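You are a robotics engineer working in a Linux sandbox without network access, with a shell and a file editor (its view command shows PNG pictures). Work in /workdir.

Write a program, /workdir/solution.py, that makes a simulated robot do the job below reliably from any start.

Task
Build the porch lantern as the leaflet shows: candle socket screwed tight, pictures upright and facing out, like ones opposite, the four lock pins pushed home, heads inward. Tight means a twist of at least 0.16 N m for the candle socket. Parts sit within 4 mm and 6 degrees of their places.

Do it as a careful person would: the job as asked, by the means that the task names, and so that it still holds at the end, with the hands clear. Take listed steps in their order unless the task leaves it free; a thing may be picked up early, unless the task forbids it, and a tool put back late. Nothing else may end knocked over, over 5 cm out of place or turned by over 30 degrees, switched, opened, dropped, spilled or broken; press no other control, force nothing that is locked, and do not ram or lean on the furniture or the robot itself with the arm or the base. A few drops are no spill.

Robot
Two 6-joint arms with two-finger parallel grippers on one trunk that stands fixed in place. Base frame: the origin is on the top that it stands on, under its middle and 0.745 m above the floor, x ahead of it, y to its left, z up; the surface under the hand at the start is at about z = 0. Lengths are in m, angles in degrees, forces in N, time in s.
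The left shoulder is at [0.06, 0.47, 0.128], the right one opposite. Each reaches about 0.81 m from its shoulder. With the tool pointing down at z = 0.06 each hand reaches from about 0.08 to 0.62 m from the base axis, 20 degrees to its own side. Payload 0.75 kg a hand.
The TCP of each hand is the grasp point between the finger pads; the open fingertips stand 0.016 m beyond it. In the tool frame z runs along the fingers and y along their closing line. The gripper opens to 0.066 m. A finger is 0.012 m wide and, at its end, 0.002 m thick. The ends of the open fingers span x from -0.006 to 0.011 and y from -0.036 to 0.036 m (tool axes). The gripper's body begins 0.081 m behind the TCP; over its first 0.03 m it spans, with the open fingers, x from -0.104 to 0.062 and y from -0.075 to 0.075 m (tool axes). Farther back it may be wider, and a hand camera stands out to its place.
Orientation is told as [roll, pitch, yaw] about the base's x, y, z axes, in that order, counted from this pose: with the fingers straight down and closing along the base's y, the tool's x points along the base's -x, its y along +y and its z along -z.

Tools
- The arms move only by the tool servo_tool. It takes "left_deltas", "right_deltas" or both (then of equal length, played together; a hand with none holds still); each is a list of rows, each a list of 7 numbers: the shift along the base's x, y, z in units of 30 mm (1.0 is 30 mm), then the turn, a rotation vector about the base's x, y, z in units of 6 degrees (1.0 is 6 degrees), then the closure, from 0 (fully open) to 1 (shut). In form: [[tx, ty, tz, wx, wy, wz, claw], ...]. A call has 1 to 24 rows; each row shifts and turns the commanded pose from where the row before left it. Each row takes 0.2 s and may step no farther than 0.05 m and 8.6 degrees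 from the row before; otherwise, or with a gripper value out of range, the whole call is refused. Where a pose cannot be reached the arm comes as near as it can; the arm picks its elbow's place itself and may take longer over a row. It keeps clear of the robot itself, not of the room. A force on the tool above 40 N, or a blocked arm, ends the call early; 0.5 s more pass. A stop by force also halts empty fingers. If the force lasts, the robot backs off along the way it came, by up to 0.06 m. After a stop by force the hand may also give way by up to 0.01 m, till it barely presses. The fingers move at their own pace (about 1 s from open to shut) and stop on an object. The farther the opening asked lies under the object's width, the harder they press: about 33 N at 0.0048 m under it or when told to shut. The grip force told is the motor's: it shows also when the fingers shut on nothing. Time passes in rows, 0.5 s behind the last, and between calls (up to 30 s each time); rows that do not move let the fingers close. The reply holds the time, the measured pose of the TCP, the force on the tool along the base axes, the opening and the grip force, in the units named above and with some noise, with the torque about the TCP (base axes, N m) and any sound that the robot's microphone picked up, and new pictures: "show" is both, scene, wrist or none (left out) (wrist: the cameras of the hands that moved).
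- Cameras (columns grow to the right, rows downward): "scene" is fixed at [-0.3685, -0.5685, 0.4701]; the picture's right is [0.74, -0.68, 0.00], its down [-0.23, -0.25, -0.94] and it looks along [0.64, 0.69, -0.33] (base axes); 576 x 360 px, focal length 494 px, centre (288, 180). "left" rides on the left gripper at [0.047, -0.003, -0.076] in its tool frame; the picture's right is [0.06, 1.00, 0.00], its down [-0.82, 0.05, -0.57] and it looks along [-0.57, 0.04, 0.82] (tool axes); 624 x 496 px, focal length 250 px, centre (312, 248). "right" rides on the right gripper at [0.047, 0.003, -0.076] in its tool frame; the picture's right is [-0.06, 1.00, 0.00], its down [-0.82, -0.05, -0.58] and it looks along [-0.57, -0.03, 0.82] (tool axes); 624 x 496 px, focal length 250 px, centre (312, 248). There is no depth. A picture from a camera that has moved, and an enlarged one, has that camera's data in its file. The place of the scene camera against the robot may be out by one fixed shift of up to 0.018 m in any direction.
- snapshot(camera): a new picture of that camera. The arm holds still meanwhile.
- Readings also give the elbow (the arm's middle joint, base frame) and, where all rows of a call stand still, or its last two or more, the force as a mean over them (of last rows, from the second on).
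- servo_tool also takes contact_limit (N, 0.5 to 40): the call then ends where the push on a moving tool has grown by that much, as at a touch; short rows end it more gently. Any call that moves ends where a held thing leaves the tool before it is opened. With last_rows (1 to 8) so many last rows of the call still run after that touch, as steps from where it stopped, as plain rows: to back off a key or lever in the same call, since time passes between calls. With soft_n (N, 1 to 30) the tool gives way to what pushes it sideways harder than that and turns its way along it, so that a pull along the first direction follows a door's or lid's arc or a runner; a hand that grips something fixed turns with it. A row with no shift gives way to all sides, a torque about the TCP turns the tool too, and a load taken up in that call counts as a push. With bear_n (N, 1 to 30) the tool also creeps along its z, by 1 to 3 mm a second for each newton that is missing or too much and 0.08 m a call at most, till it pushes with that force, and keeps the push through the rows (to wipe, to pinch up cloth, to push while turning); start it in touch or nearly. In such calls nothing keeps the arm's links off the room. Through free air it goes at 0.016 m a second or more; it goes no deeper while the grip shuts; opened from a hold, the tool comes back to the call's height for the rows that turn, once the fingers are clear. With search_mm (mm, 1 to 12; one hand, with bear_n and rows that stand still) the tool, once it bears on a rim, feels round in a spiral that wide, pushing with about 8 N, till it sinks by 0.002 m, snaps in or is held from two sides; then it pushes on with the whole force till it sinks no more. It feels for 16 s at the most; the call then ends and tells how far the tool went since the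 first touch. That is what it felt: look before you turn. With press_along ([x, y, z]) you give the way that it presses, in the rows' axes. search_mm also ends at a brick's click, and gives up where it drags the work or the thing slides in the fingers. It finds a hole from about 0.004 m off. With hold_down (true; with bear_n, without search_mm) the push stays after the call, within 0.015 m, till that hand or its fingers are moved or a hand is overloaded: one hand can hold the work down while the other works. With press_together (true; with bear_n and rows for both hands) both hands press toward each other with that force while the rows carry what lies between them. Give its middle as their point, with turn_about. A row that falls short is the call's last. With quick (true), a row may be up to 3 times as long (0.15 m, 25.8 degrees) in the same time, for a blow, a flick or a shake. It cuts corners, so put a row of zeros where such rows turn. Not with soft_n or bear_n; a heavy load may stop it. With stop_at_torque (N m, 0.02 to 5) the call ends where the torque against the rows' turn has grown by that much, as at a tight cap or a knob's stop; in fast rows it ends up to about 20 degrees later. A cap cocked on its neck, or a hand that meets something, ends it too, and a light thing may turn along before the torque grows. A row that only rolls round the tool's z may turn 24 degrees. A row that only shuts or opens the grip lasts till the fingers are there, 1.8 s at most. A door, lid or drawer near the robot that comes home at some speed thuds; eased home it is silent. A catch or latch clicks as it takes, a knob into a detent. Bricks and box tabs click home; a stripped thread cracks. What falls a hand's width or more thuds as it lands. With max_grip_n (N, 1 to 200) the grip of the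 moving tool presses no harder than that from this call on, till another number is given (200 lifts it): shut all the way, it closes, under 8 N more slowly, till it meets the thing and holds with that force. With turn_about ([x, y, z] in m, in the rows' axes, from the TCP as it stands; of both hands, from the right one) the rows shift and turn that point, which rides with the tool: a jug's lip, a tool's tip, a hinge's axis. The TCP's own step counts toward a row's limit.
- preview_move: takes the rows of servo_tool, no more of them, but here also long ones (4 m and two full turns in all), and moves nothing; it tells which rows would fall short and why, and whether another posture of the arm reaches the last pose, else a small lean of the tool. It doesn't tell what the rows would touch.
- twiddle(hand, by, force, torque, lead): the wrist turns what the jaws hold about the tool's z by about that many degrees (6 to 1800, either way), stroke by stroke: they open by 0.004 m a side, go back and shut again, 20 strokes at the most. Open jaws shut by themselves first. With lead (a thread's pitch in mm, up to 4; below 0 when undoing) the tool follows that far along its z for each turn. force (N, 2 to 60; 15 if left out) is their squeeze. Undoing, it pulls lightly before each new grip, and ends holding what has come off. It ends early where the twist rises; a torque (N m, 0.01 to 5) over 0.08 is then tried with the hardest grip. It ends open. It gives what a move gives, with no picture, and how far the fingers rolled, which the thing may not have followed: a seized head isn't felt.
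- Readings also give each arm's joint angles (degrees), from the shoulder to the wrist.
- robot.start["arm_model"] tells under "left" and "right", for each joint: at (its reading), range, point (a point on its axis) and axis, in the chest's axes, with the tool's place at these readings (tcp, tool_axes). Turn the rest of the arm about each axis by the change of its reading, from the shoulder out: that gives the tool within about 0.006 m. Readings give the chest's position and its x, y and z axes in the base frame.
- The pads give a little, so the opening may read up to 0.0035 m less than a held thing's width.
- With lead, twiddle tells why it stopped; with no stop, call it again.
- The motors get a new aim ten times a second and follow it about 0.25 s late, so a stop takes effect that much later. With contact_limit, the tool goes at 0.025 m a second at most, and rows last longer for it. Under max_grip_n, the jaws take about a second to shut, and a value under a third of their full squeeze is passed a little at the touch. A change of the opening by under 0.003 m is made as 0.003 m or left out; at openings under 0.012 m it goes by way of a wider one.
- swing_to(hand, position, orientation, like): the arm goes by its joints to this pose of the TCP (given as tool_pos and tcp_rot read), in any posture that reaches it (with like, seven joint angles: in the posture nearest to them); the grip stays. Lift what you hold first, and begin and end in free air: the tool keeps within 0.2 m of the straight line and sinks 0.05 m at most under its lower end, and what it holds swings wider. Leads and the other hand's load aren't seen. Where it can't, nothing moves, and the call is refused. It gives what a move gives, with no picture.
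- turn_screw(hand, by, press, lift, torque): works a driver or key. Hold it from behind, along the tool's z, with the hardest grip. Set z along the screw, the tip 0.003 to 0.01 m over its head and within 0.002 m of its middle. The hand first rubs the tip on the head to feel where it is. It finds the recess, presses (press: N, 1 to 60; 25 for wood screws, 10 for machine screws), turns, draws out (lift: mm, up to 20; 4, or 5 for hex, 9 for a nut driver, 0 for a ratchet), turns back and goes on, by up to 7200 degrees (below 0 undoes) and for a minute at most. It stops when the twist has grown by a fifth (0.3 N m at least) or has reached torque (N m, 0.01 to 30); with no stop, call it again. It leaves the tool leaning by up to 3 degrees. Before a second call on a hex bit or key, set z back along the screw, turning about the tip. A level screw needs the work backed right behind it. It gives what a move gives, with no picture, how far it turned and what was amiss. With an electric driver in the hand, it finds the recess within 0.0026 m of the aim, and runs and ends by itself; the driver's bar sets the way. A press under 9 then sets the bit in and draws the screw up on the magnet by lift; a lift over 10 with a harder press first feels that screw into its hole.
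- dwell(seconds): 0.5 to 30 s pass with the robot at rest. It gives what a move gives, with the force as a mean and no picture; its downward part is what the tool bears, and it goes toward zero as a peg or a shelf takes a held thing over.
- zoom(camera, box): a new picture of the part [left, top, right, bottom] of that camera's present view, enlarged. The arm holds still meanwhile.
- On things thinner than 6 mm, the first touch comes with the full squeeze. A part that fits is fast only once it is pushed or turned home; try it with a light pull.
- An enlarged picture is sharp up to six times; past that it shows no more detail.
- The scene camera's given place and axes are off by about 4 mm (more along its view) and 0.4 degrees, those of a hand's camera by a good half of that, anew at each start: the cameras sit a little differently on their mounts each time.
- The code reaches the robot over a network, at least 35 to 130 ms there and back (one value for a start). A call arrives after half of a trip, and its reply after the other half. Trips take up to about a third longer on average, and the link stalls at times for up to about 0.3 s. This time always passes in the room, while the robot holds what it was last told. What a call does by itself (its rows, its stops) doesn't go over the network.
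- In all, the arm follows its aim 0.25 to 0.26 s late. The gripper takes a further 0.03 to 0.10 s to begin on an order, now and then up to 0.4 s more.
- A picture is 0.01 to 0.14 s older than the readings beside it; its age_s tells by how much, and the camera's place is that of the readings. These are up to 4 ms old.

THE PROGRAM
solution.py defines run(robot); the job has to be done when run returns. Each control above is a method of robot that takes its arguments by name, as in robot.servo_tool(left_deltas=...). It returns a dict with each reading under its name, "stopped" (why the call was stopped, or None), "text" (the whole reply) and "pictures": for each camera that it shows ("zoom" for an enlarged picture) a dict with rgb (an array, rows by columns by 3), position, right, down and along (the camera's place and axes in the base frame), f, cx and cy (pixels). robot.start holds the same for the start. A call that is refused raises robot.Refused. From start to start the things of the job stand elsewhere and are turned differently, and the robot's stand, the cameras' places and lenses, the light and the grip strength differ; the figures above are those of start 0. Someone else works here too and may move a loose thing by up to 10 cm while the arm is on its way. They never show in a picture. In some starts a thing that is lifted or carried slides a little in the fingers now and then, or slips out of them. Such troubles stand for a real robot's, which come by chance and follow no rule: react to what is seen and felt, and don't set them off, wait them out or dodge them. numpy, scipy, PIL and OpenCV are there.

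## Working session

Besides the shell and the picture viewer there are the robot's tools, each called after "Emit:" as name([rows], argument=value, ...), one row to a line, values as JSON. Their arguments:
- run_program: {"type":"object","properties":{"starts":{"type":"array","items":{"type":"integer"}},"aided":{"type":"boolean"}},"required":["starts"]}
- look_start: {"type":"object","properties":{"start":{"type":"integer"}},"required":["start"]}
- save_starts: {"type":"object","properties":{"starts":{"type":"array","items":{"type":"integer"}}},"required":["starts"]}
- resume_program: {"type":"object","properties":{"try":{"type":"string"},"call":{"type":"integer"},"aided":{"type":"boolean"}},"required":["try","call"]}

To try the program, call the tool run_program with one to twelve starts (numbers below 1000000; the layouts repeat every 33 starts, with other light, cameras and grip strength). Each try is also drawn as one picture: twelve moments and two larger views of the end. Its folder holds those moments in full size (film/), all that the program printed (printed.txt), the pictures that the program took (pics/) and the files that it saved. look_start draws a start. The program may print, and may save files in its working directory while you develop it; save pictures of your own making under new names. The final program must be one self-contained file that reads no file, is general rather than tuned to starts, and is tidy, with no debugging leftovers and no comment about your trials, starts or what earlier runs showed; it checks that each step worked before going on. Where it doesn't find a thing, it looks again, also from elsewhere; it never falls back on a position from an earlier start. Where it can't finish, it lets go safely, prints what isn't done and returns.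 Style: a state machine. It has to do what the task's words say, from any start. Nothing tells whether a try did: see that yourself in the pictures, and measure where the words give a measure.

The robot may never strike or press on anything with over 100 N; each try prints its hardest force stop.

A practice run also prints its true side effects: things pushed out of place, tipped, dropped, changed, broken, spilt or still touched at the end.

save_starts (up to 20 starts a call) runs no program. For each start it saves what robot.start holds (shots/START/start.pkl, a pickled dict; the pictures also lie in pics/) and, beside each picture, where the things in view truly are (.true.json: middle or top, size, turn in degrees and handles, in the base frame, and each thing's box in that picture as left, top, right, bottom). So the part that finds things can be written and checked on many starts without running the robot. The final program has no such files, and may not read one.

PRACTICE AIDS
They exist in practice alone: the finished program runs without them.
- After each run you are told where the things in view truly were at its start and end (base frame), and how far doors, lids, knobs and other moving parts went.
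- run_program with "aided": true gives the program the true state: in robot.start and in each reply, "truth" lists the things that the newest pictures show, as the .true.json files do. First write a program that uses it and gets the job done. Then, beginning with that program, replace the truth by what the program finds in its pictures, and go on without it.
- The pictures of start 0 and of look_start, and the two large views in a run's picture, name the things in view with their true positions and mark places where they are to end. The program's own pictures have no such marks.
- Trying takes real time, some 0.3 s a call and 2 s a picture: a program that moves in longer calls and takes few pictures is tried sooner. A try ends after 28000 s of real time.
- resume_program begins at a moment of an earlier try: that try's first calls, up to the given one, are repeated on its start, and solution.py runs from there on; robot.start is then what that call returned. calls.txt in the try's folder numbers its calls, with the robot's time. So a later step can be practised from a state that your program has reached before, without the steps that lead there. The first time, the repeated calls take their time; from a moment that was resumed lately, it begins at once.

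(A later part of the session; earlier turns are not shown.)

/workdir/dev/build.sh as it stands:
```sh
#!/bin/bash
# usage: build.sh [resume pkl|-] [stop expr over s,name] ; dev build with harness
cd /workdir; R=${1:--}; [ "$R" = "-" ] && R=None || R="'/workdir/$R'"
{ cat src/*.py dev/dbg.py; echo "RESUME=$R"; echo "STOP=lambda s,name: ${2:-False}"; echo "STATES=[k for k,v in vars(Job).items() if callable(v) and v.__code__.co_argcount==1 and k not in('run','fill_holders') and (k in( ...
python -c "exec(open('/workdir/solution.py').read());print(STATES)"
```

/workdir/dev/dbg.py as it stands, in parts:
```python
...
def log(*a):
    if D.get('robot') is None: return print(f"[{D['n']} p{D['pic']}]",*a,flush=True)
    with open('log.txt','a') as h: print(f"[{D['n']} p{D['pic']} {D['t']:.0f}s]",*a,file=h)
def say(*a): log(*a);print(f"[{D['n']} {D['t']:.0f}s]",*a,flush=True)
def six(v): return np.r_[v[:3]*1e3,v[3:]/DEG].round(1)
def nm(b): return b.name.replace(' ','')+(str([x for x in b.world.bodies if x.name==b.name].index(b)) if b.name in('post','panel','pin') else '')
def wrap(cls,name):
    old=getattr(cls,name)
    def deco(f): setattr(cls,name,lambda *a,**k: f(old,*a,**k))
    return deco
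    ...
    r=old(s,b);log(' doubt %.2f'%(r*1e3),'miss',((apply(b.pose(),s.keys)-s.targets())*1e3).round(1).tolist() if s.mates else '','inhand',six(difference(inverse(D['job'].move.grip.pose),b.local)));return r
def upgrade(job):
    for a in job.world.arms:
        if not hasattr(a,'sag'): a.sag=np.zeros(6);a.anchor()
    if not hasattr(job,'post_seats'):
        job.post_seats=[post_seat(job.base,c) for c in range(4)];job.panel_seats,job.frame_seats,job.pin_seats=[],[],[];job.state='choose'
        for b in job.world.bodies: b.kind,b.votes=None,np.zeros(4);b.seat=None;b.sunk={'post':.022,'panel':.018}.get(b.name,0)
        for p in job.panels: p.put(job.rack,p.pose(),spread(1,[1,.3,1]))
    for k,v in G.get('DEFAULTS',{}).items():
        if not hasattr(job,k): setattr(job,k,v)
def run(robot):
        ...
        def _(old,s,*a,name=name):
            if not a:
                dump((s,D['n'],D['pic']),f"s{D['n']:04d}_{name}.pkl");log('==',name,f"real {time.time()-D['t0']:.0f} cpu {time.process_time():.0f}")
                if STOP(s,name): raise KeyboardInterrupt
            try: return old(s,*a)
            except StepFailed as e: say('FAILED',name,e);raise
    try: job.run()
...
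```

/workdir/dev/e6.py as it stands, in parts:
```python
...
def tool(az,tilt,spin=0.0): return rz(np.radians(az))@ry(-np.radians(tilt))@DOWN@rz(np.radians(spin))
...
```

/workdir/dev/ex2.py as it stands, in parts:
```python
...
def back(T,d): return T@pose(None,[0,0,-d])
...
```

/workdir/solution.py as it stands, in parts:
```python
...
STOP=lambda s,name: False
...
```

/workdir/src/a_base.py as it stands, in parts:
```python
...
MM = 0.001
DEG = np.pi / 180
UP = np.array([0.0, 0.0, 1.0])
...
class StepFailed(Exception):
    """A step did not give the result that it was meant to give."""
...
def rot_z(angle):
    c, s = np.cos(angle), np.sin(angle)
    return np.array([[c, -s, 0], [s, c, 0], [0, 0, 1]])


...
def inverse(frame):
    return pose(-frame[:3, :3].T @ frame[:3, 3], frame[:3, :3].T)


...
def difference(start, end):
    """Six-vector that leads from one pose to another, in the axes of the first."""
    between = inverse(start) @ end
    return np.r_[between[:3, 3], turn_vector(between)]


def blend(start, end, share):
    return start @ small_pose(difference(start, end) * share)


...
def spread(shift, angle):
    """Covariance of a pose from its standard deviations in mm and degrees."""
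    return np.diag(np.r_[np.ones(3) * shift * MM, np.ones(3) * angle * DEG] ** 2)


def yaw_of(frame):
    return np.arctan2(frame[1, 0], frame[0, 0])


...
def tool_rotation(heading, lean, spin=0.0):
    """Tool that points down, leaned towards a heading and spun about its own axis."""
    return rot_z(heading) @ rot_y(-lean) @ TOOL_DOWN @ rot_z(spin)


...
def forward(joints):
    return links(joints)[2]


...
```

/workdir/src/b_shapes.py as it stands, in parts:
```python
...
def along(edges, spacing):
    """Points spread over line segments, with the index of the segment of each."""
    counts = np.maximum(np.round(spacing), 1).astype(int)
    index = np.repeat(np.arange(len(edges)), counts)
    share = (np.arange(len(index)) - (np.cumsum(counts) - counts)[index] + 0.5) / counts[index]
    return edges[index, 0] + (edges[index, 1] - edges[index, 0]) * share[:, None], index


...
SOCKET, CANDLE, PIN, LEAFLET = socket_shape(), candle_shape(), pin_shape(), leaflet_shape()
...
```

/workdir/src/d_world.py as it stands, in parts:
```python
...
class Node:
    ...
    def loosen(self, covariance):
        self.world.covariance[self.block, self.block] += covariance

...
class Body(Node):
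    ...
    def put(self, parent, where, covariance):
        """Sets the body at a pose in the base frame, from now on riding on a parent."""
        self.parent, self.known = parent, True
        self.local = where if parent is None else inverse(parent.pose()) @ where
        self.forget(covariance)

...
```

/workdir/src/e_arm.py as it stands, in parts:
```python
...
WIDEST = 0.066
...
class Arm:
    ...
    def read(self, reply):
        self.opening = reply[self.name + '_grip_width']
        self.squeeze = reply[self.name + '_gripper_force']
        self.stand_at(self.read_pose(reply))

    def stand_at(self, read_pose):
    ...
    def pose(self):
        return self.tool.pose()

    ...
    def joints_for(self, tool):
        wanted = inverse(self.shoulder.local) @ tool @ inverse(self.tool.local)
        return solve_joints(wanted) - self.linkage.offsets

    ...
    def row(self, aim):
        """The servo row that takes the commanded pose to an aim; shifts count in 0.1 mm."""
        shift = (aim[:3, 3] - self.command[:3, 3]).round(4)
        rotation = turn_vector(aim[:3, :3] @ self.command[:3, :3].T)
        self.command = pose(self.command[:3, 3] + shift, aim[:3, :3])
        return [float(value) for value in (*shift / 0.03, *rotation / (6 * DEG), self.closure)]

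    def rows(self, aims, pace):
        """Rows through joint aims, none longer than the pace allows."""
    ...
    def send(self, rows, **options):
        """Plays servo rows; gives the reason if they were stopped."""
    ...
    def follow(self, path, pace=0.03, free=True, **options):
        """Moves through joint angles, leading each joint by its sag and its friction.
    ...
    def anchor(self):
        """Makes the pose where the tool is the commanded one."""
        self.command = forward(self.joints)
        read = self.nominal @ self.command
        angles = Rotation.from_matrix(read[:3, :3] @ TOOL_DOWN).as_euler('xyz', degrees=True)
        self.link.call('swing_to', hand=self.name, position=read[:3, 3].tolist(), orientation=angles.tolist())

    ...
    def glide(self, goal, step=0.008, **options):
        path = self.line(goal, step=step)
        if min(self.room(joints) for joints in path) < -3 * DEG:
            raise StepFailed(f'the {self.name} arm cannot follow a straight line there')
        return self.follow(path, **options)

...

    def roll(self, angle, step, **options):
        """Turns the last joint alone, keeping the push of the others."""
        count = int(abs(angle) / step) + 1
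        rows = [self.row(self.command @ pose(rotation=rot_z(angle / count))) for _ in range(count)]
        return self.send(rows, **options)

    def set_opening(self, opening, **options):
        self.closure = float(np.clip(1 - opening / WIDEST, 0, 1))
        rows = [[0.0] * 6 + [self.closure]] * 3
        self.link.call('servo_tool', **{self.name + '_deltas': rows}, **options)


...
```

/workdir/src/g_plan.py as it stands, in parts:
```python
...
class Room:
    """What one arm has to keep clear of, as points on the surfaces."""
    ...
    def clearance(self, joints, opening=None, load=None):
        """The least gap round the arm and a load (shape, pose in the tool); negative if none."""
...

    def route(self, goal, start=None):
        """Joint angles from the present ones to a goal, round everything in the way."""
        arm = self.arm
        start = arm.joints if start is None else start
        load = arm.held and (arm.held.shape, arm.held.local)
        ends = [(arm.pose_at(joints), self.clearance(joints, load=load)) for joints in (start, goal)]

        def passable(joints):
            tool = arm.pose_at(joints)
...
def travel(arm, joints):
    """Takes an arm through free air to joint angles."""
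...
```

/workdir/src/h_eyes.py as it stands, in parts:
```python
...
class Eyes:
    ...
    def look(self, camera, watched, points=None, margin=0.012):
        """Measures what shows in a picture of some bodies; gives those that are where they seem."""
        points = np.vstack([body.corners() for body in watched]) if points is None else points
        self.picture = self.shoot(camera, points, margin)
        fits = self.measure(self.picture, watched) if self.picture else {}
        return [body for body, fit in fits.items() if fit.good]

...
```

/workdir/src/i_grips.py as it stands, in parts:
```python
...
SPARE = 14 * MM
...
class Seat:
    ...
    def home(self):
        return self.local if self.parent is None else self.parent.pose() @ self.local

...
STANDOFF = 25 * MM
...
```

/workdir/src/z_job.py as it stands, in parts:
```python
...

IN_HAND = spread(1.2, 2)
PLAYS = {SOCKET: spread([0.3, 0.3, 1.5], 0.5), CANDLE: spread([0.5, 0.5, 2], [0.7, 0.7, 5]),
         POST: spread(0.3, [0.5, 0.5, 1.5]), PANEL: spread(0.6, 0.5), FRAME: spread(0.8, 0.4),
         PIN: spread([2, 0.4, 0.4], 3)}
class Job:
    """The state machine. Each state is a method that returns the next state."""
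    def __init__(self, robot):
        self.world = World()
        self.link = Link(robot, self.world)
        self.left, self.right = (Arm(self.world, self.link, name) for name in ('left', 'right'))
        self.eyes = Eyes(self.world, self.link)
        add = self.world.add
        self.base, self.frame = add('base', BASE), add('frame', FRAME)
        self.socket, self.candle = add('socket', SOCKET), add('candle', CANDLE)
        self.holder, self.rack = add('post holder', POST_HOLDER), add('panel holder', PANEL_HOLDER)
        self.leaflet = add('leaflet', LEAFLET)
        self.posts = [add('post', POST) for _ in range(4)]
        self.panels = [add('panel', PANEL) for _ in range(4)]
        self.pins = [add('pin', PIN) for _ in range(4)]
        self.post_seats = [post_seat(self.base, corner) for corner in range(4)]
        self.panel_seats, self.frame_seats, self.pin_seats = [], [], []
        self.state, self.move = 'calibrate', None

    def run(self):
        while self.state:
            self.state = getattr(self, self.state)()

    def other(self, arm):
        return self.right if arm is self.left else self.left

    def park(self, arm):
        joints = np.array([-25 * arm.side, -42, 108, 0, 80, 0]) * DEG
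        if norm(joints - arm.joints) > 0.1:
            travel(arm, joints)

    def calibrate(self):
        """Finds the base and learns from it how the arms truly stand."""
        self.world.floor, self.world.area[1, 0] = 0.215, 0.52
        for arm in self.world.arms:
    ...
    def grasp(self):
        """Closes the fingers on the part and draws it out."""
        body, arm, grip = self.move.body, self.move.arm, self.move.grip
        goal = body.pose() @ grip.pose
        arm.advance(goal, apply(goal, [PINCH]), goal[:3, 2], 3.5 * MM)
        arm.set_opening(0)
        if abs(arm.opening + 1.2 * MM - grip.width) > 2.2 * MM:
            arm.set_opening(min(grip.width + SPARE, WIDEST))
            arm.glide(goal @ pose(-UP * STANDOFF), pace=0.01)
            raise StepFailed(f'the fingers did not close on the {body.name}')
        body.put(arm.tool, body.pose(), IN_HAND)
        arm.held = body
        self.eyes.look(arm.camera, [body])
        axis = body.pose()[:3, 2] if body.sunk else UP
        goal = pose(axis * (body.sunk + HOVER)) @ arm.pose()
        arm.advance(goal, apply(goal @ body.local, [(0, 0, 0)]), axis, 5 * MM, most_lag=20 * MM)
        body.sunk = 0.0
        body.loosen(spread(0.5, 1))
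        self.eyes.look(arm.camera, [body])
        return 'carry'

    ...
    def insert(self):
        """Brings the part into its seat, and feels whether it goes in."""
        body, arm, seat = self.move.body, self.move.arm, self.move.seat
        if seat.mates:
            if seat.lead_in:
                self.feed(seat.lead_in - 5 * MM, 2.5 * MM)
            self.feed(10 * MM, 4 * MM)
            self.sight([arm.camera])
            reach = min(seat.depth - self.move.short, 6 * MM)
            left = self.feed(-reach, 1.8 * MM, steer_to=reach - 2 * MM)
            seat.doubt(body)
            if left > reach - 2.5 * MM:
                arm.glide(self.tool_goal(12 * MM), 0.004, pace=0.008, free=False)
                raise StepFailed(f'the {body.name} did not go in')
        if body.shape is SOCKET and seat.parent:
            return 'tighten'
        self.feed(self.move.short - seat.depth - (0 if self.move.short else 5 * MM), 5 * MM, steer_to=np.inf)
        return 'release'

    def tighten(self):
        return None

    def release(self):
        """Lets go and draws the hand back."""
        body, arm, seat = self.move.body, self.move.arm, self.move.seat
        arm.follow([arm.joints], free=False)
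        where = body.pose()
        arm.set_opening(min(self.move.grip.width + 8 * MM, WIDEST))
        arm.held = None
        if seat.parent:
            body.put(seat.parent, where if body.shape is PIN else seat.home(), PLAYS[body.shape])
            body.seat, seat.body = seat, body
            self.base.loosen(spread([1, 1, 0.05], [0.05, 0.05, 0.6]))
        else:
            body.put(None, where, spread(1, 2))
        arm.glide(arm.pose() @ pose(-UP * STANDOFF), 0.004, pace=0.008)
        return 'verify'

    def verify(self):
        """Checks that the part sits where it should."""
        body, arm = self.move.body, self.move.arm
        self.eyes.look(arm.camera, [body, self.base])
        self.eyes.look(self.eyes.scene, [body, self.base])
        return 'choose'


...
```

Emit:
resume_program(try="018_start3", call=76)

```text
start 3: the program ran to its end; ended at 351 s after 111 calls; force stops 0; side effects: none; picture: runs/026_start3/film.png
truly, at the start (base frame, m): lantern base middle [0.454, 0.06, 0.021], turned -40.0 degrees; battery candle middle [0.17, -0.096, 0.037], turned 78.0 degrees; grooved post middle [0.419, 0.368, 0.105], turned -86.0 degrees; lock pin middle [0.253, 0.249, 0.008], turned 77.0 degrees; grooved post middle [0.484, 0.373, 0.105], turned 4.0 degrees; lock pin middle [0.3, 0.126, 0.008], turned -146.0 degrees; grooved post middle [0.424, 0.303, 0.105], turned -86.0 degrees; lock pin middle [0.231, 0.339, 0.008], turned 157.0 degrees; grooved post middle [0.488, 0.308, 0.105], turned 4.0 degrees; maple panel middle [0.354, -0.145, 0.078], turned -108.0 degrees; pine panel middle [0.389, -0.156, 0.078], turned -108.0 degrees; maple panel middle [0.48, -0.185, 0.078], turned -108.0 degrees; pine panel middle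 [0.431, -0.169, 0.078], turned -108.0 degrees; lantern frame middle [0.407, 0.531, 0.022], turned 137.0 degrees; candle socket middle [0.261, -0.015, 0.015], turned -4.0 degrees; panel holder middle [0.413, -0.164, 0.013], turned -108.0 degrees
truly, at the end (base frame, m): lantern base middle [0.447, 0.067, 0.021], turned -61.0 degrees; battery candle middle [0.17, -0.096, 0.037], turned 78.0 degrees; grooved post middle [0.419, 0.368, 0.105], turned -86.0 degrees; lock pin middle [0.253, 0.249, 0.008], turned 77.0 degrees; grooved post middle [0.484, 0.373, 0.105], turned 4.0 degrees; lock pin middle [0.3, 0.126, 0.008], turned -146.0 degrees; grooved post middle [0.424, 0.303, 0.105], turned -86.0 degrees; lock pin middle [0.231, 0.339, 0.008], turned 157.0 degrees; grooved post middle [0.488, 0.308, 0.105], turned 4.0 degrees; maple panel middle [0.354, -0.145, 0.078], turned -108.0 degrees; pine panel middle [0.389, -0.156, 0.078], turned -108.0 degrees; maple panel middle [0.48, -0.185, 0.078], turned -108.0 degrees; pine panel middle [0.431, -0.169, 0.078], turned -108.0 degrees; lantern frame middle [0.407, 0.531, 0.022], turned 137.0 degrees; candle socket middle [0.447, 0.067, 0.049], turned 27.0 degrees; leaflet middle [0.683, 0.098, 0.133], turned -90.0 degrees
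[124 226s] stroke 0 None [0.25, -0.09, 0.06] [ 0.09 -0.02 37.31] base yaw 50.6 j6 150
[141 265s] stroke 1 None [0.11, -0.38, 0.0] [ 0.08  0.03 36.31] base yaw 43.2 j6 150
[157 301s] stroke 2 None [0.58, 0.0, 0.07] [-0.07  0.09 35.26] base yaw 41.7 j6 150
[170 333s] stroke 3 stopped in row 24 (left hand): the torque grew by the amount asked; the commanded pose is now the measured one [-0.01, -0.05, 0.0] [-0.09  0.17 34.57] base yaw 30.0 j6 84
[171 335s] 0 j6 83.77 lag 1.00 [0.12, 0.16, 0.05]
[172 336s] 1 j6 83.89 lag 1.88 [0.4, 0.35, 0.25]
[173 337s] 2 j6 84.86 lag 1.91 [-0.5, -0.44, 0.26]
[174 338s] 3 j6 85.79 lag 1.97 [0.11, 0.03, 0.26]
[175 339s] 4 j6 86.77 lag 2.00 [-0.55, -0.39, 0.22]
[176 340s] 5 j6 87.66 lag 2.11 [-0.02, -0.01, 0.31]
[177 341s] 6 j6 88.75 lag 2.02 [0.16, 0.02, 0.28]
[178 342s] 7 j6 89.88 lag 1.89 [0.21, 0.08, 0.35]
[179 343s] 8 j6 90.47 lag 2.29 [-0.23, -0.25, 0.31]
[180 344s] 9 j6 91.27 lag 2.50 [-0.15, -0.17, 0.35]
[181 345s] 10 j6 92.45 lag 2.31 [-0.23, -0.31, 0.35]
[182 346s] 11 j6 93.25 lag 2.52 [0.13, 0.05, 0.37]
[184 346s] end [-0.25  0.07 34.5 ] base yaw 29.5 j6 93
[187 351s] END None real 390 cpu 7
```

```bash
cd /workdir; grep -E " adv |doubt|STOP|\['" runs/026_start3/log.txt | cut -c1-330 | head -40
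```

```text
[90 p37 184s]  adv l left 0.8 (lat|left|F) 2.0|19.2|4 1.3|15.0|4 1.2|13.0|4 0.4|9.2|5 1.2|5.3|4 1.1|0.8|4 rot [ 0.3  0.2 -0. ] w 56.0
[99 p38 193s]  adv l left 2.3 (lat|left|F) 3.0|14.0|1 2.4|11.4|3 0.9|9.3|5 2.2|7.6|5 0.6|3.7|6 0.6|3.3|4 0.7|2.3|8 rot [0.7 0.2 0. ] w 40.3
[103 p40 200s]  doubt 0.48 miss [[0.9, 3.0, 18.2]] inhand [ 1.3 -0.2 -0.3 -0.1 -0.   0.6]
[105 p42 200s]  doubt 0.28 miss [[1.0, 3.0, 18.2]] inhand [ 1.3 -0.3 -0.4 -0.1  0.1  0.7]
[106 p43 200s]  doubt 0.26 miss [[1.0, 2.9, 18.2]] inhand [ 1.2 -0.3 -0.3 -0.1  0.1  0.6]
[106 p43 200s]  doubt 0.26 miss [[1.0, 2.9, 18.2]] inhand [ 1.2 -0.3 -0.3 -0.1  0.1  0.6]
[108 p43 203s]  adv l left -1.8 (lat|left|F) 3.1|3.4|4 0.6|-1.8|1 rot [0.3 0.3 0.5] w 40.3
[109 p44 203s]  doubt 0.28 miss [[-0.1, 0.7, 8.1]] inhand [ 1.2 -0.3 -0.3 -0.1  0.1  0.7]
[119 p45 212s]  adv l left 2.3 (lat|left|F) 0.7|13.2|1 0.7|11.5|3 0.7|5.1|2 0.3|2.6|4 0.3|2.5|6 0.3|2.5|7 0.2|2.4|6 0.4|2.3|9 0.4|2.3|5 rot [-0.3 -0.2  0.1] w 40.1
[119 p45 212s]  doubt 0.33 miss [[-0.2, -0.3, -3.7]] inhand [ 1.2 -0.3 -0.3 -0.1  0.1  0.7]
[135 p47 246s]  adv l left -6.0 (lat|left|F) 2.3|12.0|3 1.9|6.4|2 0.5|6.8|2 0.7|5.6|2 1.2|3.7|4 1.9|-6.0|2 rot [0.5 0.5 0.3] w 56.0
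[151 p49 283s]  adv l left -5.8 (lat|left|F) 0.6|14.2|2 1.0|11.1|3 0.5|4.5|2 0.6|1.4|2 1.0|-5.8|2 rot [0.5 0.5 0.2] w 55.8
[165 p51 317s]  adv l left -3.9 (lat|left|F) 1.1|5.3|2 0.9|3.9|2 1.4|-3.9|1 rot [0.6 0.8 0.2] w 55.8
[168 p51 333s] STOPPED servo_tool stopped in row 24 (left hand): the torque grew by the amount asked; the commanded pose is now the measured one
```

```bash
cd /workdir; rm dev/extra.py; python - <<'E'
p='src/e_arm.py';s=open(p).read()
s=s.replace('''    def roll(self''','''    def push(self, shift):
        """Shifts the command alone; against a stop each millimetre gives about a newton."""
        aim = pose(shift) @ self.command
        return self.send([self.row(blend(self.command, aim, 0.5)), self.row(aim)])

    def relax(self):
        """Takes back what the command lies beyond the tool."""
        self.follow([self.joints], free=False)

    def roll(self''')
s=s.replace('''        self.squeeze = reply[self.name + '_gripper_force']
''','''        self.squeeze = reply[self.name + '_gripper_force']
        self.torque = np.array(reply[self.name + '_ft_torque'])
''')
s=s.replace('''    def set_opening(self''','''    def twist(self):
        """The torque with which the work resists a turn about the tool's z, as a mean of readings."""
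        readings = []
        for _ in range(3):
            self.send([self.row(self.command)] * 2)
            readings.append(-self.torque @ self.pose()[:3, 2])
        return np.mean(readings)

    def set_opening(self''')
open(p,'w').write(s)

p='src/g_plan.py';s=open(p).read()
s=s.replace('''    def route(self''','''    def free_roll(self, sense, opening):
        """How far the last joint can turn one way."""
        joints, step = self.arm.joints.copy(), np.r_[np.zeros(5), sense * 6 * DEG]
        while abs(joints[5] + step[5]) < 160 * DEG or joints[5] * sense < 0:
            if self.clearance(joints + step, opening) < 6 * MM:
                break
            joints += step
        return joints[5] - self.arm.joints[5]

    def route(self''')
open(p,'w').write(s)

p='src/z_job.py';s=open(p).read()
s=s.replace('''IN_HAND =''','''TIGHT = 0.29
MOST_FAILURES = 12
IN_HAND =''')
s=s.replace('''        self.state, self.move = 'calibrate', None
''','''        self.state, self.move, self.failures = 'calibrate', None, 0
        self.tight, self.strokes = False, 0
''')
s=s.replace('''            self.state = getattr(self, self.state)()
''','''            try:
                self.state = getattr(self, self.state)()
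            except StepFailed as failure:
                print(f'{self.state}: {failure}')
                self.failures += 1
                self.state = 'recover' if self.failures < MOST_FAILURES else None

    def recover(self):
        if self.move and self.move.arm.held:
            self.move.body.loosen(spread(1, 1))
            return 'align'
        return 'choose'
''')
s=s.replace('''        arm.held = body
        self.eyes.look(arm.camera, [body])
''','''        arm.held = body
        if body.seat:
            return 'screw'
        self.eyes.look(arm.camera, [body])
''')
s=s.replace("            return 'tighten'\n","            body.seat, seat.body = seat, body\n            return 'screw'\n")
a=s.index("    def tighten");b=s.index("    def verify")
s=s[:a]+'''    def screw(self):
        """Turns the socket by one stroke, and presses on it so that the base does not turn along."""
        arm = self.move.arm
        self.strokes += 1
        arm.relax()
        arm.push(-UP * 9 * MM)
        end = arm.joints[5] + Room(arm, [self.base]).free_roll(1, self.move.grip.width + SPARE)
        if arm.roll(end - arm.joints[5], 5 * DEG, stop_at_torque=0.1):
            arm.relax()
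            arm.push(-UP * 9 * MM)
            while arm.joints[5] < end and not self.tight:
                arm.roll(2 * DEG, 1.1 * DEG)
                self.tight = arm.twist() > TIGHT
        self.base.loosen(spread([1, 1, 0], [0, 0, 2]))
        return 'release' if self.tight else 'regrip'

    def regrip(self):
        """Lets go of the socket and turns the hand back for the next stroke."""
        arm, grip = self.move.arm, self.move.grip
        if self.strokes > 12:
            raise StepFailed('the socket does not come tight')
        self.let_go(grip.width + SPARE)
        arm.roll(Room(arm, [self.base]).free_roll(-1, grip.width + SPARE), 8 * DEG)
        self.eyes.look(arm.camera, [self.socket, self.base])
        spin = yaw_of(inverse(self.socket.pose()) @ arm.pose() @ inverse(grip.pose))
        self.socket.put(self.base, self.socket.pose() @ pose(rotation=rot_z(spin)), PLAYS[SOCKET])
        return 'grasp'

    def let_go(self, opening):
        """Opens the fingers and draws the hand back."""
        body, arm, seat = self.move.body, self.move.arm, self.move.seat
        where = body.pose()
        arm.relax()
        arm.set_opening(min(opening, WIDEST))
        arm.held = None
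        if seat.parent:
            if body.shape is SOCKET:
                where = seat.home() @ pose(UP * np.clip(where[2, 3] - seat.home()[2, 3], 0, 4 * MM))
            body.put(seat.parent, where if body.shape in (PIN, SOCKET) else seat.home(), PLAYS[body.shape])
            body.seat, seat.body = seat, body
            self.base.loosen(spread([1, 1, 0.05], [0.05, 0.05, 0.6]))
        else:
            body.put(None, where, spread(1, 2))
        arm.glide(arm.pose() @ pose(-UP * STANDOFF), 0.004, pace=0.008)

    def release(self):
        self.let_go(self.move.grip.width + 8 * MM)
        return 'verify'

'''+s[b:]
open(p,'w').write(s)
p='dev/dbg.py';s=open(p).read()
s=s.replace("def upgrade(job):","DEFAULTS=dict(failures=0,tight=False,strokes=0)\n@wrap(Arm,'twist')\ndef _(old,s):\n    r=old(s);log(' twist %.3f j6 %.1f'%(r,s.joints[5]/DEG));return r\ndef upgrade(job):")
s=s.replace("                if STOP(s,name)","""                if name=='choose' and s.move and s.move.body.seat: log('SEATED',nm(s.move.body),six(difference(s.move.seat.home(),s.move.body.pose())),'base',(s.base.pose()[:2,3]*1e3).round(1),'%.1f'%(yaw_of(s.base.pose())/DEG))
                if STOP(s,name)""")
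s=s.replace("except StepFailed as e: say('FAILED',name,e);raise","except StepFailed as e: log('FAILED',name,e);raise")
open(p,'w').write(s)
E
sed -i "s/'run','fill_holders'/'run','fill_holders'/; s/k in('calibrate',)/k in('calibrate','recover')/" dev/build.sh
dev/build.sh runs/018_start3/end.pkl "name=='study_panels' or s.failures>4"
```

```text
['recover', 'calibrate', 'survey', 'choose', 'study_posts', 'study_panels', 'approach', 'grasp', 'carry', 'align', 'insert', 'screw', 'regrip', 'release', 'verify']
```

Emit:
resume_program(try="018_start3", call=76)

```text
start 3: the program ran to its end; ended at 170 s after 2 calls; force stops 0; side effects: none; picture: runs/027_start3/film.png
truly, at the start (base frame, m): lantern base middle [0.454, 0.06, 0.021], turned -40.0 degrees; battery candle middle [0.17, -0.096, 0.037], turned 78.0 degrees; grooved post middle [0.419, 0.368, 0.105], turned -86.0 degrees; lock pin middle [0.253, 0.249, 0.008], turned 77.0 degrees; grooved post middle [0.484, 0.373, 0.105], turned 4.0 degrees; lock pin middle [0.3, 0.126, 0.008], turned -146.0 degrees; grooved post middle [0.424, 0.303, 0.105], turned -86.0 degrees; lock pin middle [0.231, 0.339, 0.008], turned 157.0 degrees; grooved post middle [0.488, 0.308, 0.105], turned 4.0 degrees; maple panel middle [0.354, -0.145, 0.078], turned -108.0 degrees; pine panel middle [0.389, -0.156, 0.078], turned -108.0 degrees; maple panel middle [0.48, -0.185, 0.078], turned -108.0 degrees; pine panel middle [0.431, -0.169, 0.078], turned -108.0 degrees; lantern frame middle [0.407, 0.531, 0.022], turned 137.0 degrees; candle socket middle [0.261, -0.015, 0.015], turned -4.0 degrees; panel holder middle [0.413, -0.164, 0.013], turned -108.0 degrees
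truly, at the end (base frame, m): lantern base middle [0.454, 0.06, 0.021], turned -40.0 degrees; battery candle middle [0.17, -0.096, 0.037], turned 78.0 degrees; grooved post middle [0.419, 0.368, 0.105], turned -86.0 degrees; lock pin middle [0.253, 0.249, 0.008], turned 77.0 degrees; grooved post middle [0.484, 0.373, 0.105], turned 4.0 degrees; lock pin middle [0.3, 0.126, 0.008], turned -146.0 degrees; grooved post middle [0.424, 0.303, 0.105], turned -86.0 degrees; lock pin middle [0.231, 0.339, 0.008], turned 157.0 degrees; grooved post middle [0.488, 0.308, 0.105], turned 4.0 degrees; maple panel middle [0.354, -0.145, 0.078], turned -108.0 degrees; pine panel middle [0.389, -0.156, 0.078], turned -108.0 degrees; maple panel middle [0.48, -0.185, 0.078], turned -108.0 degrees; pine panel middle [0.431, -0.169, 0.078], turned -108.0 degrees; lantern frame middle [0.407, 0.531, 0.022], turned 137.0 degrees; candle socket middle [0.261, -0.015, 0.015], turned -4.0 degrees; leaflet middle [0.683, 0.098, 0.133], turned -90.0 degrees
[78 170s] "solution.py", line 2157, in <lambda> def deco(f): setattr(cls,name,lambda *a,**k: f(old,*a,**k)) File "solution.py", line 2248, in _ if name=='choose' and s.move and s.move.body.seat: log('SEATED',nm(s.move.body),six(difference(s.move.seat.home(),s.move.body.pose())),'base',(s.base.pose()[:2,3]*1e3).round(1),'%.1f'%(yaw_of(s.base.pose())/DEG)) AttributeError: 'Job' object has no attribute 'move' 
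[78 170s] END choose real 4 cpu 1
```

```bash
cd /workdir; grep -E " adv |STOP|\['|SEATED|FAIL|twist|PLAN" runs/027_start3/log.txt | cut -c1-250 | head -70
```

```text
    if name=='choose' and s.move and s.move.body.seat: log('SEATED',nm(s.move.body),six(difference(s.move.seat.home(),s.move.body.pose())),'base',(s.base.pose()[:2,3]*1e3).round(1),'%.1f'%(yaw_of(s.base.pose())/DEG))
[78 p35 170s] "solution.py", line 2157, in <lambda> def deco(f): setattr(cls,name,lambda *a,**k: f(old,*a,**k)) File "solution.py", line 2248, in _ if name=='choose' and s.move and s.move.body.seat: log('SEATED',nm(s.move.body),six(difference(s.move.
```

```bash
cd /workdir; sed -i 's/DEFAULTS=dict(/DEFAULTS=dict(move=None,/' dev/dbg.py; dev/build.sh runs/018_start3/end.pkl "name=='study_panels' or s.failures>4" >/dev/null
```

```text
(no output)
```

Emit:
resume_program(try="018_start3", call=76)

```text
start 3: the program ran to its end; ended at 448 s after 139 calls; force stops 0; side effects: none; picture: runs/028_start3/film.png
truly, at the start (base frame, m): lantern base middle [0.454, 0.06, 0.021], turned -40.0 degrees; battery candle middle [0.17, -0.096, 0.037], turned 78.0 degrees; grooved post middle [0.419, 0.368, 0.105], turned -86.0 degrees; lock pin middle [0.253, 0.249, 0.008], turned 77.0 degrees; grooved post middle [0.484, 0.373, 0.105], turned 4.0 degrees; lock pin middle [0.3, 0.126, 0.008], turned -146.0 degrees; grooved post middle [0.424, 0.303, 0.105], turned -86.0 degrees; lock pin middle [0.231, 0.339, 0.008], turned 157.0 degrees; grooved post middle [0.488, 0.308, 0.105], turned 4.0 degrees; maple panel middle [0.354, -0.145, 0.078], turned -108.0 degrees; pine panel middle [0.389, -0.156, 0.078], turned -108.0 degrees; maple panel middle [0.48,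 -0.185, 0.078], turned -108.0 degrees; pine panel middle [0.431, -0.169, 0.078], turned -108.0 degrees; lantern frame middle [0.407, 0.531, 0.022], turned 137.0 degrees; candle socket middle [0.261, -0.015, 0.015], turned -4.0 degrees; panel holder middle [0.413, -0.164, 0.013], turned -108.0 degrees
truly, at the end (base frame, m): lantern base middle [0.453, 0.06, 0.021], turned -38.0 degrees; battery candle middle [0.17, -0.096, 0.037], turned 78.0 degrees; grooved post middle [0.419, 0.368, 0.105], turned -86.0 degrees; lock pin middle [0.253, 0.249, 0.008], turned 77.0 degrees; grooved post middle [0.484, 0.373, 0.105], turned 4.0 degrees; lock pin middle [0.3, 0.126, 0.008], turned -146.0 degrees; grooved post middle [0.424, 0.303, 0.105], turned -86.0 degrees; lock pin middle [0.231, 0.339, 0.008], turned 157.0 degrees; grooved post middle [0.488, 0.308, 0.105], turned 4.0 degrees; maple panel middle [0.354, -0.145, 0.078], turned -108.0 degrees; pine panel middle [0.389, -0.156, 0.078], turned -108.0 degrees; maple panel middle [0.48, -0.185, 0.078], turned -108.0 degrees; pine panel middle [0.431, -0.169, 0.078], turned -108.0 degrees; lantern frame middle [0.407, 0.531, 0.022], turned 137.0 degrees; candle socket middle [0.453, 0.06, 0.049], turned 60.0 degrees; panel holder middle [0.413, -0.164, 0.013], turned -108.0 degrees
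grasp: servo_tool was refused: row 1 steps farther than a row can; nothing moved
grasp: servo_tool was refused: row 1 steps farther than a row can; nothing moved
grasp: the fingers did not close on the candle
approach: the candle is not where it was
approach: the candle is not where it was
[215 448s] END recover real 455 cpu 30
```

```bash
cd /workdir; grep -E " adv |STOP|\['|SEATED|FAIL|twist|PLAN" runs/028_start3/log.txt | cut -c1-250 | head -70
```

```text
[78 p35 170s] PLAN 1.1 socket left grip0 lean0 [ 0.  0. 33.] -> [458.  62.  34.] short0
[91 p37 185s]  adv l left -2.3 (lat|left|F) 1.7|18.9|4 1.1|13.8|3 1.0|10.2|1 0.6|6.8|2 2.2|3.4|4 2.3|1.5|3 0.8|-2.3|3 rot [ 0.3 -0.1 -0.1] w 56.0
[100 p38 194s]  adv l left 1.1 (lat|left|F) 1.1|13.9|2 3.9|12.9|5 2.1|9.1|3 0.5|5.1|5 1.2|3.6|6 1.2|2.8|8 1.2|1.1|7 rot [0.6 0.4 0.1] w 41.0
[109 p43 204s]  adv l left -0.9 (lat|left|F) 3.6|3.9|-0 1.1|-0.9|3 rot [ 0.2  0.1 -0. ] w 41.0
[119 p45 212s]  adv l left 2.1 (lat|left|F) 0.8|11.9|3 0.6|9.7|4 1.0|5.7|4 0.6|2.2|5 0.6|2.2|5 0.6|2.1|6 0.7|2.0|9 0.7|2.1|4 rot [ 0.  -0.1  0.4] w 41.0
[132 p46 243s]  adv l left -2.9 (lat|left|F) 1.0|10.3|3 1.4|-2.9|2 rot [0.9 0.8 0. ] w 56.2
[147 p47 280s]  adv l left 0.7 (lat|left|F) 1.0|10.3|-2 1.0|2.2|2 0.9|0.7|1 rot [0.3 0.2 0.1] w 55.8
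[163 p48 318s]  adv l left -2.5 (lat|left|F) 1.1|14.0|1 1.1|3.2|2 0.6|3.0|2 0.7|-2.5|1 rot [0.3 0.2 0. ] w 56.0
[168 p48 333s] STOPPED servo_tool stopped in row 15 (left hand): the torque grew by the amount asked; the commanded pose is now the measured one
[174 p48 339s]  twist 0.292 j6 29.7
[179 p50 344s] SEATED socket [ 0.1  0.1  0.5 -0.2  0.1  0. ] base [456.  62.] 52.3
[179 p50 344s] PLAN 1.1 candle left grip52 lean0 [-1.  2. 51.] -> [456.  62.  49.] short0
[181 p50 355s] ['left hand out of reach, approached as far as the arm can: row 20 (row 20: the arm is stretched; short by 0.006 m and 3.0 degrees)']
[185 p51 359s] FAILED grasp servo_tool was refused: row 1 steps farther than a row can; nothing moved
[185 p51 359s] PLAN 1.1 candle left grip52 lean0 [-1.  2. 51.] -> [456.  62.  49.] short0
[187 p51 367s] ['left hand out of reach, approached as far as the arm can: row 8 (row 8: the arm is stretched; short by 0.004 m and 0.0 degrees)']
[190 p52 368s] FAILED grasp servo_tool was refused: row 1 steps farther than a row can; nothing moved
[190 p52 368s] PLAN 1.1 candle left grip26 lean0 [ 1.  2. 51.] -> [456.  62.  49.] short0
[192 p52 376s] ['left hand out of reach, approached as far as the arm can: row 2 (row 2: the arm is stretched; short by 0.006 m and 7.0 degrees)']
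[193 p52 377s] ['left hand out of reach, approached as far as the arm can: row 2 (row 2: the arm is stretched; short by 0.005 m and 4.0 degrees)']
[196 p53 383s]  adv l left -17.4 (lat|left|F)  rot [  -0.7   -3.8 -127.6] w 47.0
[205 p53 425s] FAILED grasp the fingers did not close on the candle
[205 p53 425s] PLAN 1.1 candle left grip52 lean0 [-1.  2. 51.] -> [456.  62.  49.] short0
[208 p53 438s] ['left hand out of reach, approached as far as the arm can: row 9 (row 9: joint 6 at its end (1 is at the shoulder); short by 0.001 m and 5.0 degrees)']
[209 p53 439s] ['left hand out of reach, approached as far as the arm can: row 1 (row 1: joint 6 at its end (1 is at the shoulder); short by 0.001 m and 5.0 degrees)']
[211 p54 440s] FAILED approach the candle is not where it was
[211 p54 440s] PLAN 1.1 candle left grip52 lean0 [-1.  2. 51.] -> [456.  62.  49.] short0
[213 p54 446s] ['left hand out of reach, approached as far as the arm can: row 1 (row 1: joint 6 at its end (1 is at the shoulder); short by 0.019 m and 3.0 degrees)']
[215 p55 448s] FAILED approach the candle is not where it was
```

```bash
cd /workdir; grep -E "^\[18[0-5] " runs/028_start3/log.txt | cut -c1-250; cat > dev/extra.py <<'E'
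def choose(s):
    arm=s.left;s.park(s.right)
    for place,rot in (((.38,.12,.12),tool_rotation(-.8,0)),((.45,.05,.3),tool_rotation(-.8,.8))):
      travel(arm,arm.joints_for(pose(place,rot)));q0=arm.joints.copy()
      for j3 in (32,28,24,20,17,14,12):
        q=q0.copy();d=j3*DEG-q[2];q[2]+=d;q[1]-=d/2;q[4]-=d/2
        keep=arm.command;rows=arm.rows([q],.03);arm.command=keep
        r=s.link.robot.preview_move(left_deltas=rows);say(j3,len(rows),r['text'][:200].replace('\n',' | '))
      for j3 in (32,28,24,20,17,14):
        q=q0.copy();d=j3*DEG-q[2];q[2]+=d;q[1]-=d/2;q[4]-=d/2
        arm.send(arm.rows([q,q],.03));say(j3,(arm.joints-q)/DEG,six(difference(forward(q),forward(arm.joints))),D['reply']['left_joint angles'])
      arm.anchor()
    return None
Job.choose=choose
E
dev/build.sh runs/018_start3/end.pkl >/dev/null
```

```text
[180 p50 350s]  grip l 48.0 -> 47.0 0.0 shift [ 0.5  0.9 -0. ]
[181 p50 355s] ['left hand out of reach, approached as far as the arm can: row 20 (row 20: the arm is stretched; short by 0.006 m and 3.0 degrees)']
[182 p50 358s]  mv l 19  at [221.5 -76.2  73.7] miss [48.6 19.  -2.5] [ 2.   1.5 27.7] F [7.8, -28.5, 0.8] Mz -0.01 w 47.0 eq [5.6, 0.1, 0.4, -1.4, 1.6, -22.2] sag [0.2, 0.4, 0.6, -0.2, 0.2, -0.4]
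[183 p50 359s]  mv l 1  at [222.4 -79.2  78.7] miss [49.4 16.   2.5] [ 0.4  1.4 27.5] F [4.6, -16.6, 0.1] Mz 0.01 w 47.0 eq [5.6, -1.0, 1.3, -1.4, 0.1, -21.9] sag [0.5, 0.1, 0.9, -0.5, 0.2, -0.7]
[184 p51 359s] o051 left z2.5 candle 67 0.84 s2.4 1.5
[184 p51 359s] == grasp real 341 cpu 11
[185 p51 359s] FAILED grasp servo_tool was refused: row 1 steps farther than a row can; nothing moved
[185 p51 359s] == recover real 342 cpu 11
[185 p51 359s] == choose real 342 cpu 11
[185 p51 359s] PLAN 1.1 candle left grip52 lean0 [-1.  2. 51.] -> [456.  62.  49.] short0
[185 p51 359s] == approach real 347 cpu 16
```

Emit:
resume_program(try="018_start3", call=76)

```text
start 3: the program ran to its end; ended at 197 s after 34 calls; force stops 0; side effects: none; picture: runs/029_start3/film.png
truly, at the start (base frame, m): lantern base middle [0.454, 0.06, 0.021], turned -40.0 degrees; battery candle middle [0.17, -0.096, 0.037], turned 78.0 degrees; grooved post middle [0.419, 0.368, 0.105], turned -86.0 degrees; lock pin middle [0.253, 0.249, 0.008], turned 77.0 degrees; grooved post middle [0.484, 0.373, 0.105], turned 4.0 degrees; lock pin middle [0.3, 0.126, 0.008], turned -146.0 degrees; grooved post middle [0.424, 0.303, 0.105], turned -86.0 degrees; lock pin middle [0.231, 0.339, 0.008], turned 157.0 degrees; grooved post middle [0.488, 0.308, 0.105], turned 4.0 degrees; maple panel middle [0.354, -0.145, 0.078], turned -108.0 degrees; pine panel middle [0.389, -0.156, 0.078], turned -108.0 degrees; maple panel middle [0.48, -0.185, 0.078], turned -108.0 degrees; pine panel middle [0.431, -0.169, 0.078], turned -108.0 degrees; lantern frame middle [0.407, 0.531, 0.022], turned 137.0 degrees; candle socket middle [0.261, -0.015, 0.015], turned -4.0 degrees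; panel holder middle [0.413, -0.164, 0.013], turned -108.0 degrees
truly, at the end (base frame, m): lantern base middle [0.454, 0.06, 0.021], turned -40.0 degrees; battery candle middle [0.17, -0.096, 0.037], turned 78.0 degrees; grooved post middle [0.419, 0.368, 0.105], turned -86.0 degrees; lock pin middle [0.253, 0.249, 0.008], turned 77.0 degrees; grooved post middle [0.484, 0.373, 0.105], turned 4.0 degrees; lock pin middle [0.3, 0.126, 0.008], turned -146.0 degrees; grooved post middle [0.424, 0.303, 0.105], turned -86.0 degrees; lock pin middle [0.231, 0.339, 0.008], turned 157.0 degrees; grooved post middle [0.488, 0.308, 0.105], turned 4.0 degrees; maple panel middle [0.354, -0.145, 0.078], turned -108.0 degrees; pine panel middle [0.389, -0.156, 0.078], turned -108.0 degrees; maple panel middle [0.48, -0.185, 0.078], turned -108.0 degrees; pine panel middle [0.431, -0.169, 0.078], turned -108.0 degrees; lantern frame middle [0.407, 0.531, 0.022], turned 137.0 degrees; candle socket middle [0.261, -0.015, 0.015], turned -4.0 degrees; leaflet middle [0.683, 0.098, 0.133], turned -90.0 degrees
[80 173s] 32 8 every row is in reach
[80 173s] 28 9 every row is in reach
[80 173s] 24 9 every row is in reach
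[80 173s] 20 10 every row is in reach
[80 173s] 17 10 every row is in reach
[80 173s] 14 11 every row is in reach
[80 173s] 12 11 every row is in reach
[81 176s] 32 [ 0.09 -0.13  1.96 -0.06 -1.03  0.33] [1.4 0.5 8.8 0.  0.8 0.3] [48.7, 47.8, 0.0, 33.4, -1.7, 100.6, 3.5]
[82 177s] 28 [ 0.11 -0.71  3.23 -0.16 -1.72  0.27] [1.9 0.4 9.6 0.1 0.8 0.3] [48.7, 49.2, 0.0, 30.9, -1.7, 101.8, 3.5]
[83 178s] 24 [ 0.14 -1.23  4.11 -0.15 -2.09  0.34] [2.2 0.8 8.9 0.1 0.8 0.3] [48.7, 50.6, 0.0, 27.8, -1.7, 103.4, 3.5]
[84 179s] 20 [ 0.07 -0.31  2.39  0.14 -0.86  0.05] [ 1.9  1.1  8.9 -0.2  1.2 -0. ] [48.7, 53.7, 0.0, 21.8, -1.9, 106.8, 3.7]
[85 180s] 17 [ 0.1   0.23  1.32  0.16 -0.33  0.05] [ 1.1  1.4  8.8 -0.2  1.2 -0.1] [48.7, 55.7, 0.0, 17.7, -1.9, 108.8, 3.7]
[86 181s] 14 [ 0.1  -1.27  4.32  0.16 -1.83  0.05] [ 1.7  1.5  8.9 -0.3  1.2 -0. ] [48.7, 55.7, 0.0, 17.7, -1.9, 108.9, 3.7]
[89 188s] 32 7 every row is in reach
[89 188s] 28 7 every row is in reach
[89 188s] 24 8 every row is in reach
[89 188s] 20 9 every row is in reach
[89 188s] 17 9 every row is in reach
[89 188s] 14 10 every row is in reach
[89 188s] 12 10 every row is in reach
[90 191s] 32 [ 0.05 -0.26  2.26 -0.22 -0.6   0.08] [ 8.7 -0.1  8.3  0.1  1.4  0.1] [48.5, 33.5, 0.0, 33.9, -2.8, 69.4, 3.9]
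[91 192s] 28 [ 0.04 -0.18  2.08 -0.25 -0.51  0.18] [ 8.2 -0.4  8.4  0.1  1.4  0.2] [48.5, 35.5, 0.0, 29.7, -2.7, 71.5, 3.8]
[92 193s] 24 [ 0.06 -0.65  3.15 -0.06 -1.3  -0.01] [ 7.9  0.5  9.  -0.   1.2  0. ] [48.5, 37.1, 0.0, 26.7, -3.0, 72.8, 4.1]
[93 194s] 20 [ 0.04 -1.79  5.38  0.03 -2.47 -0.08] [ 8.3  0.5  8.5 -0.1  1.1  0.1] [48.5, 38.0, 0.0, 25.0, -3.0, 73.5, 4.0]
[94 195s] 17 [ 0.06 -1.98  5.72  0.07 -2.63 -0.08] [ 7.7  0.8  8.4 -0.1  1.1  0.1] [48.5, 39.2, 0.0, 22.5, -3.0, 74.7, 4.0]
[95 196s] 14 [ 0.04 -2.51  6.68  0.06 -3.06 -0.04] [ 7.2  0.6  7.9 -0.1  1.1  0.2] [48.5, 40.0, 0.0, 20.7, -3.0, 75.7, 4.0]
[96 197s] END None real 24 cpu 1
```

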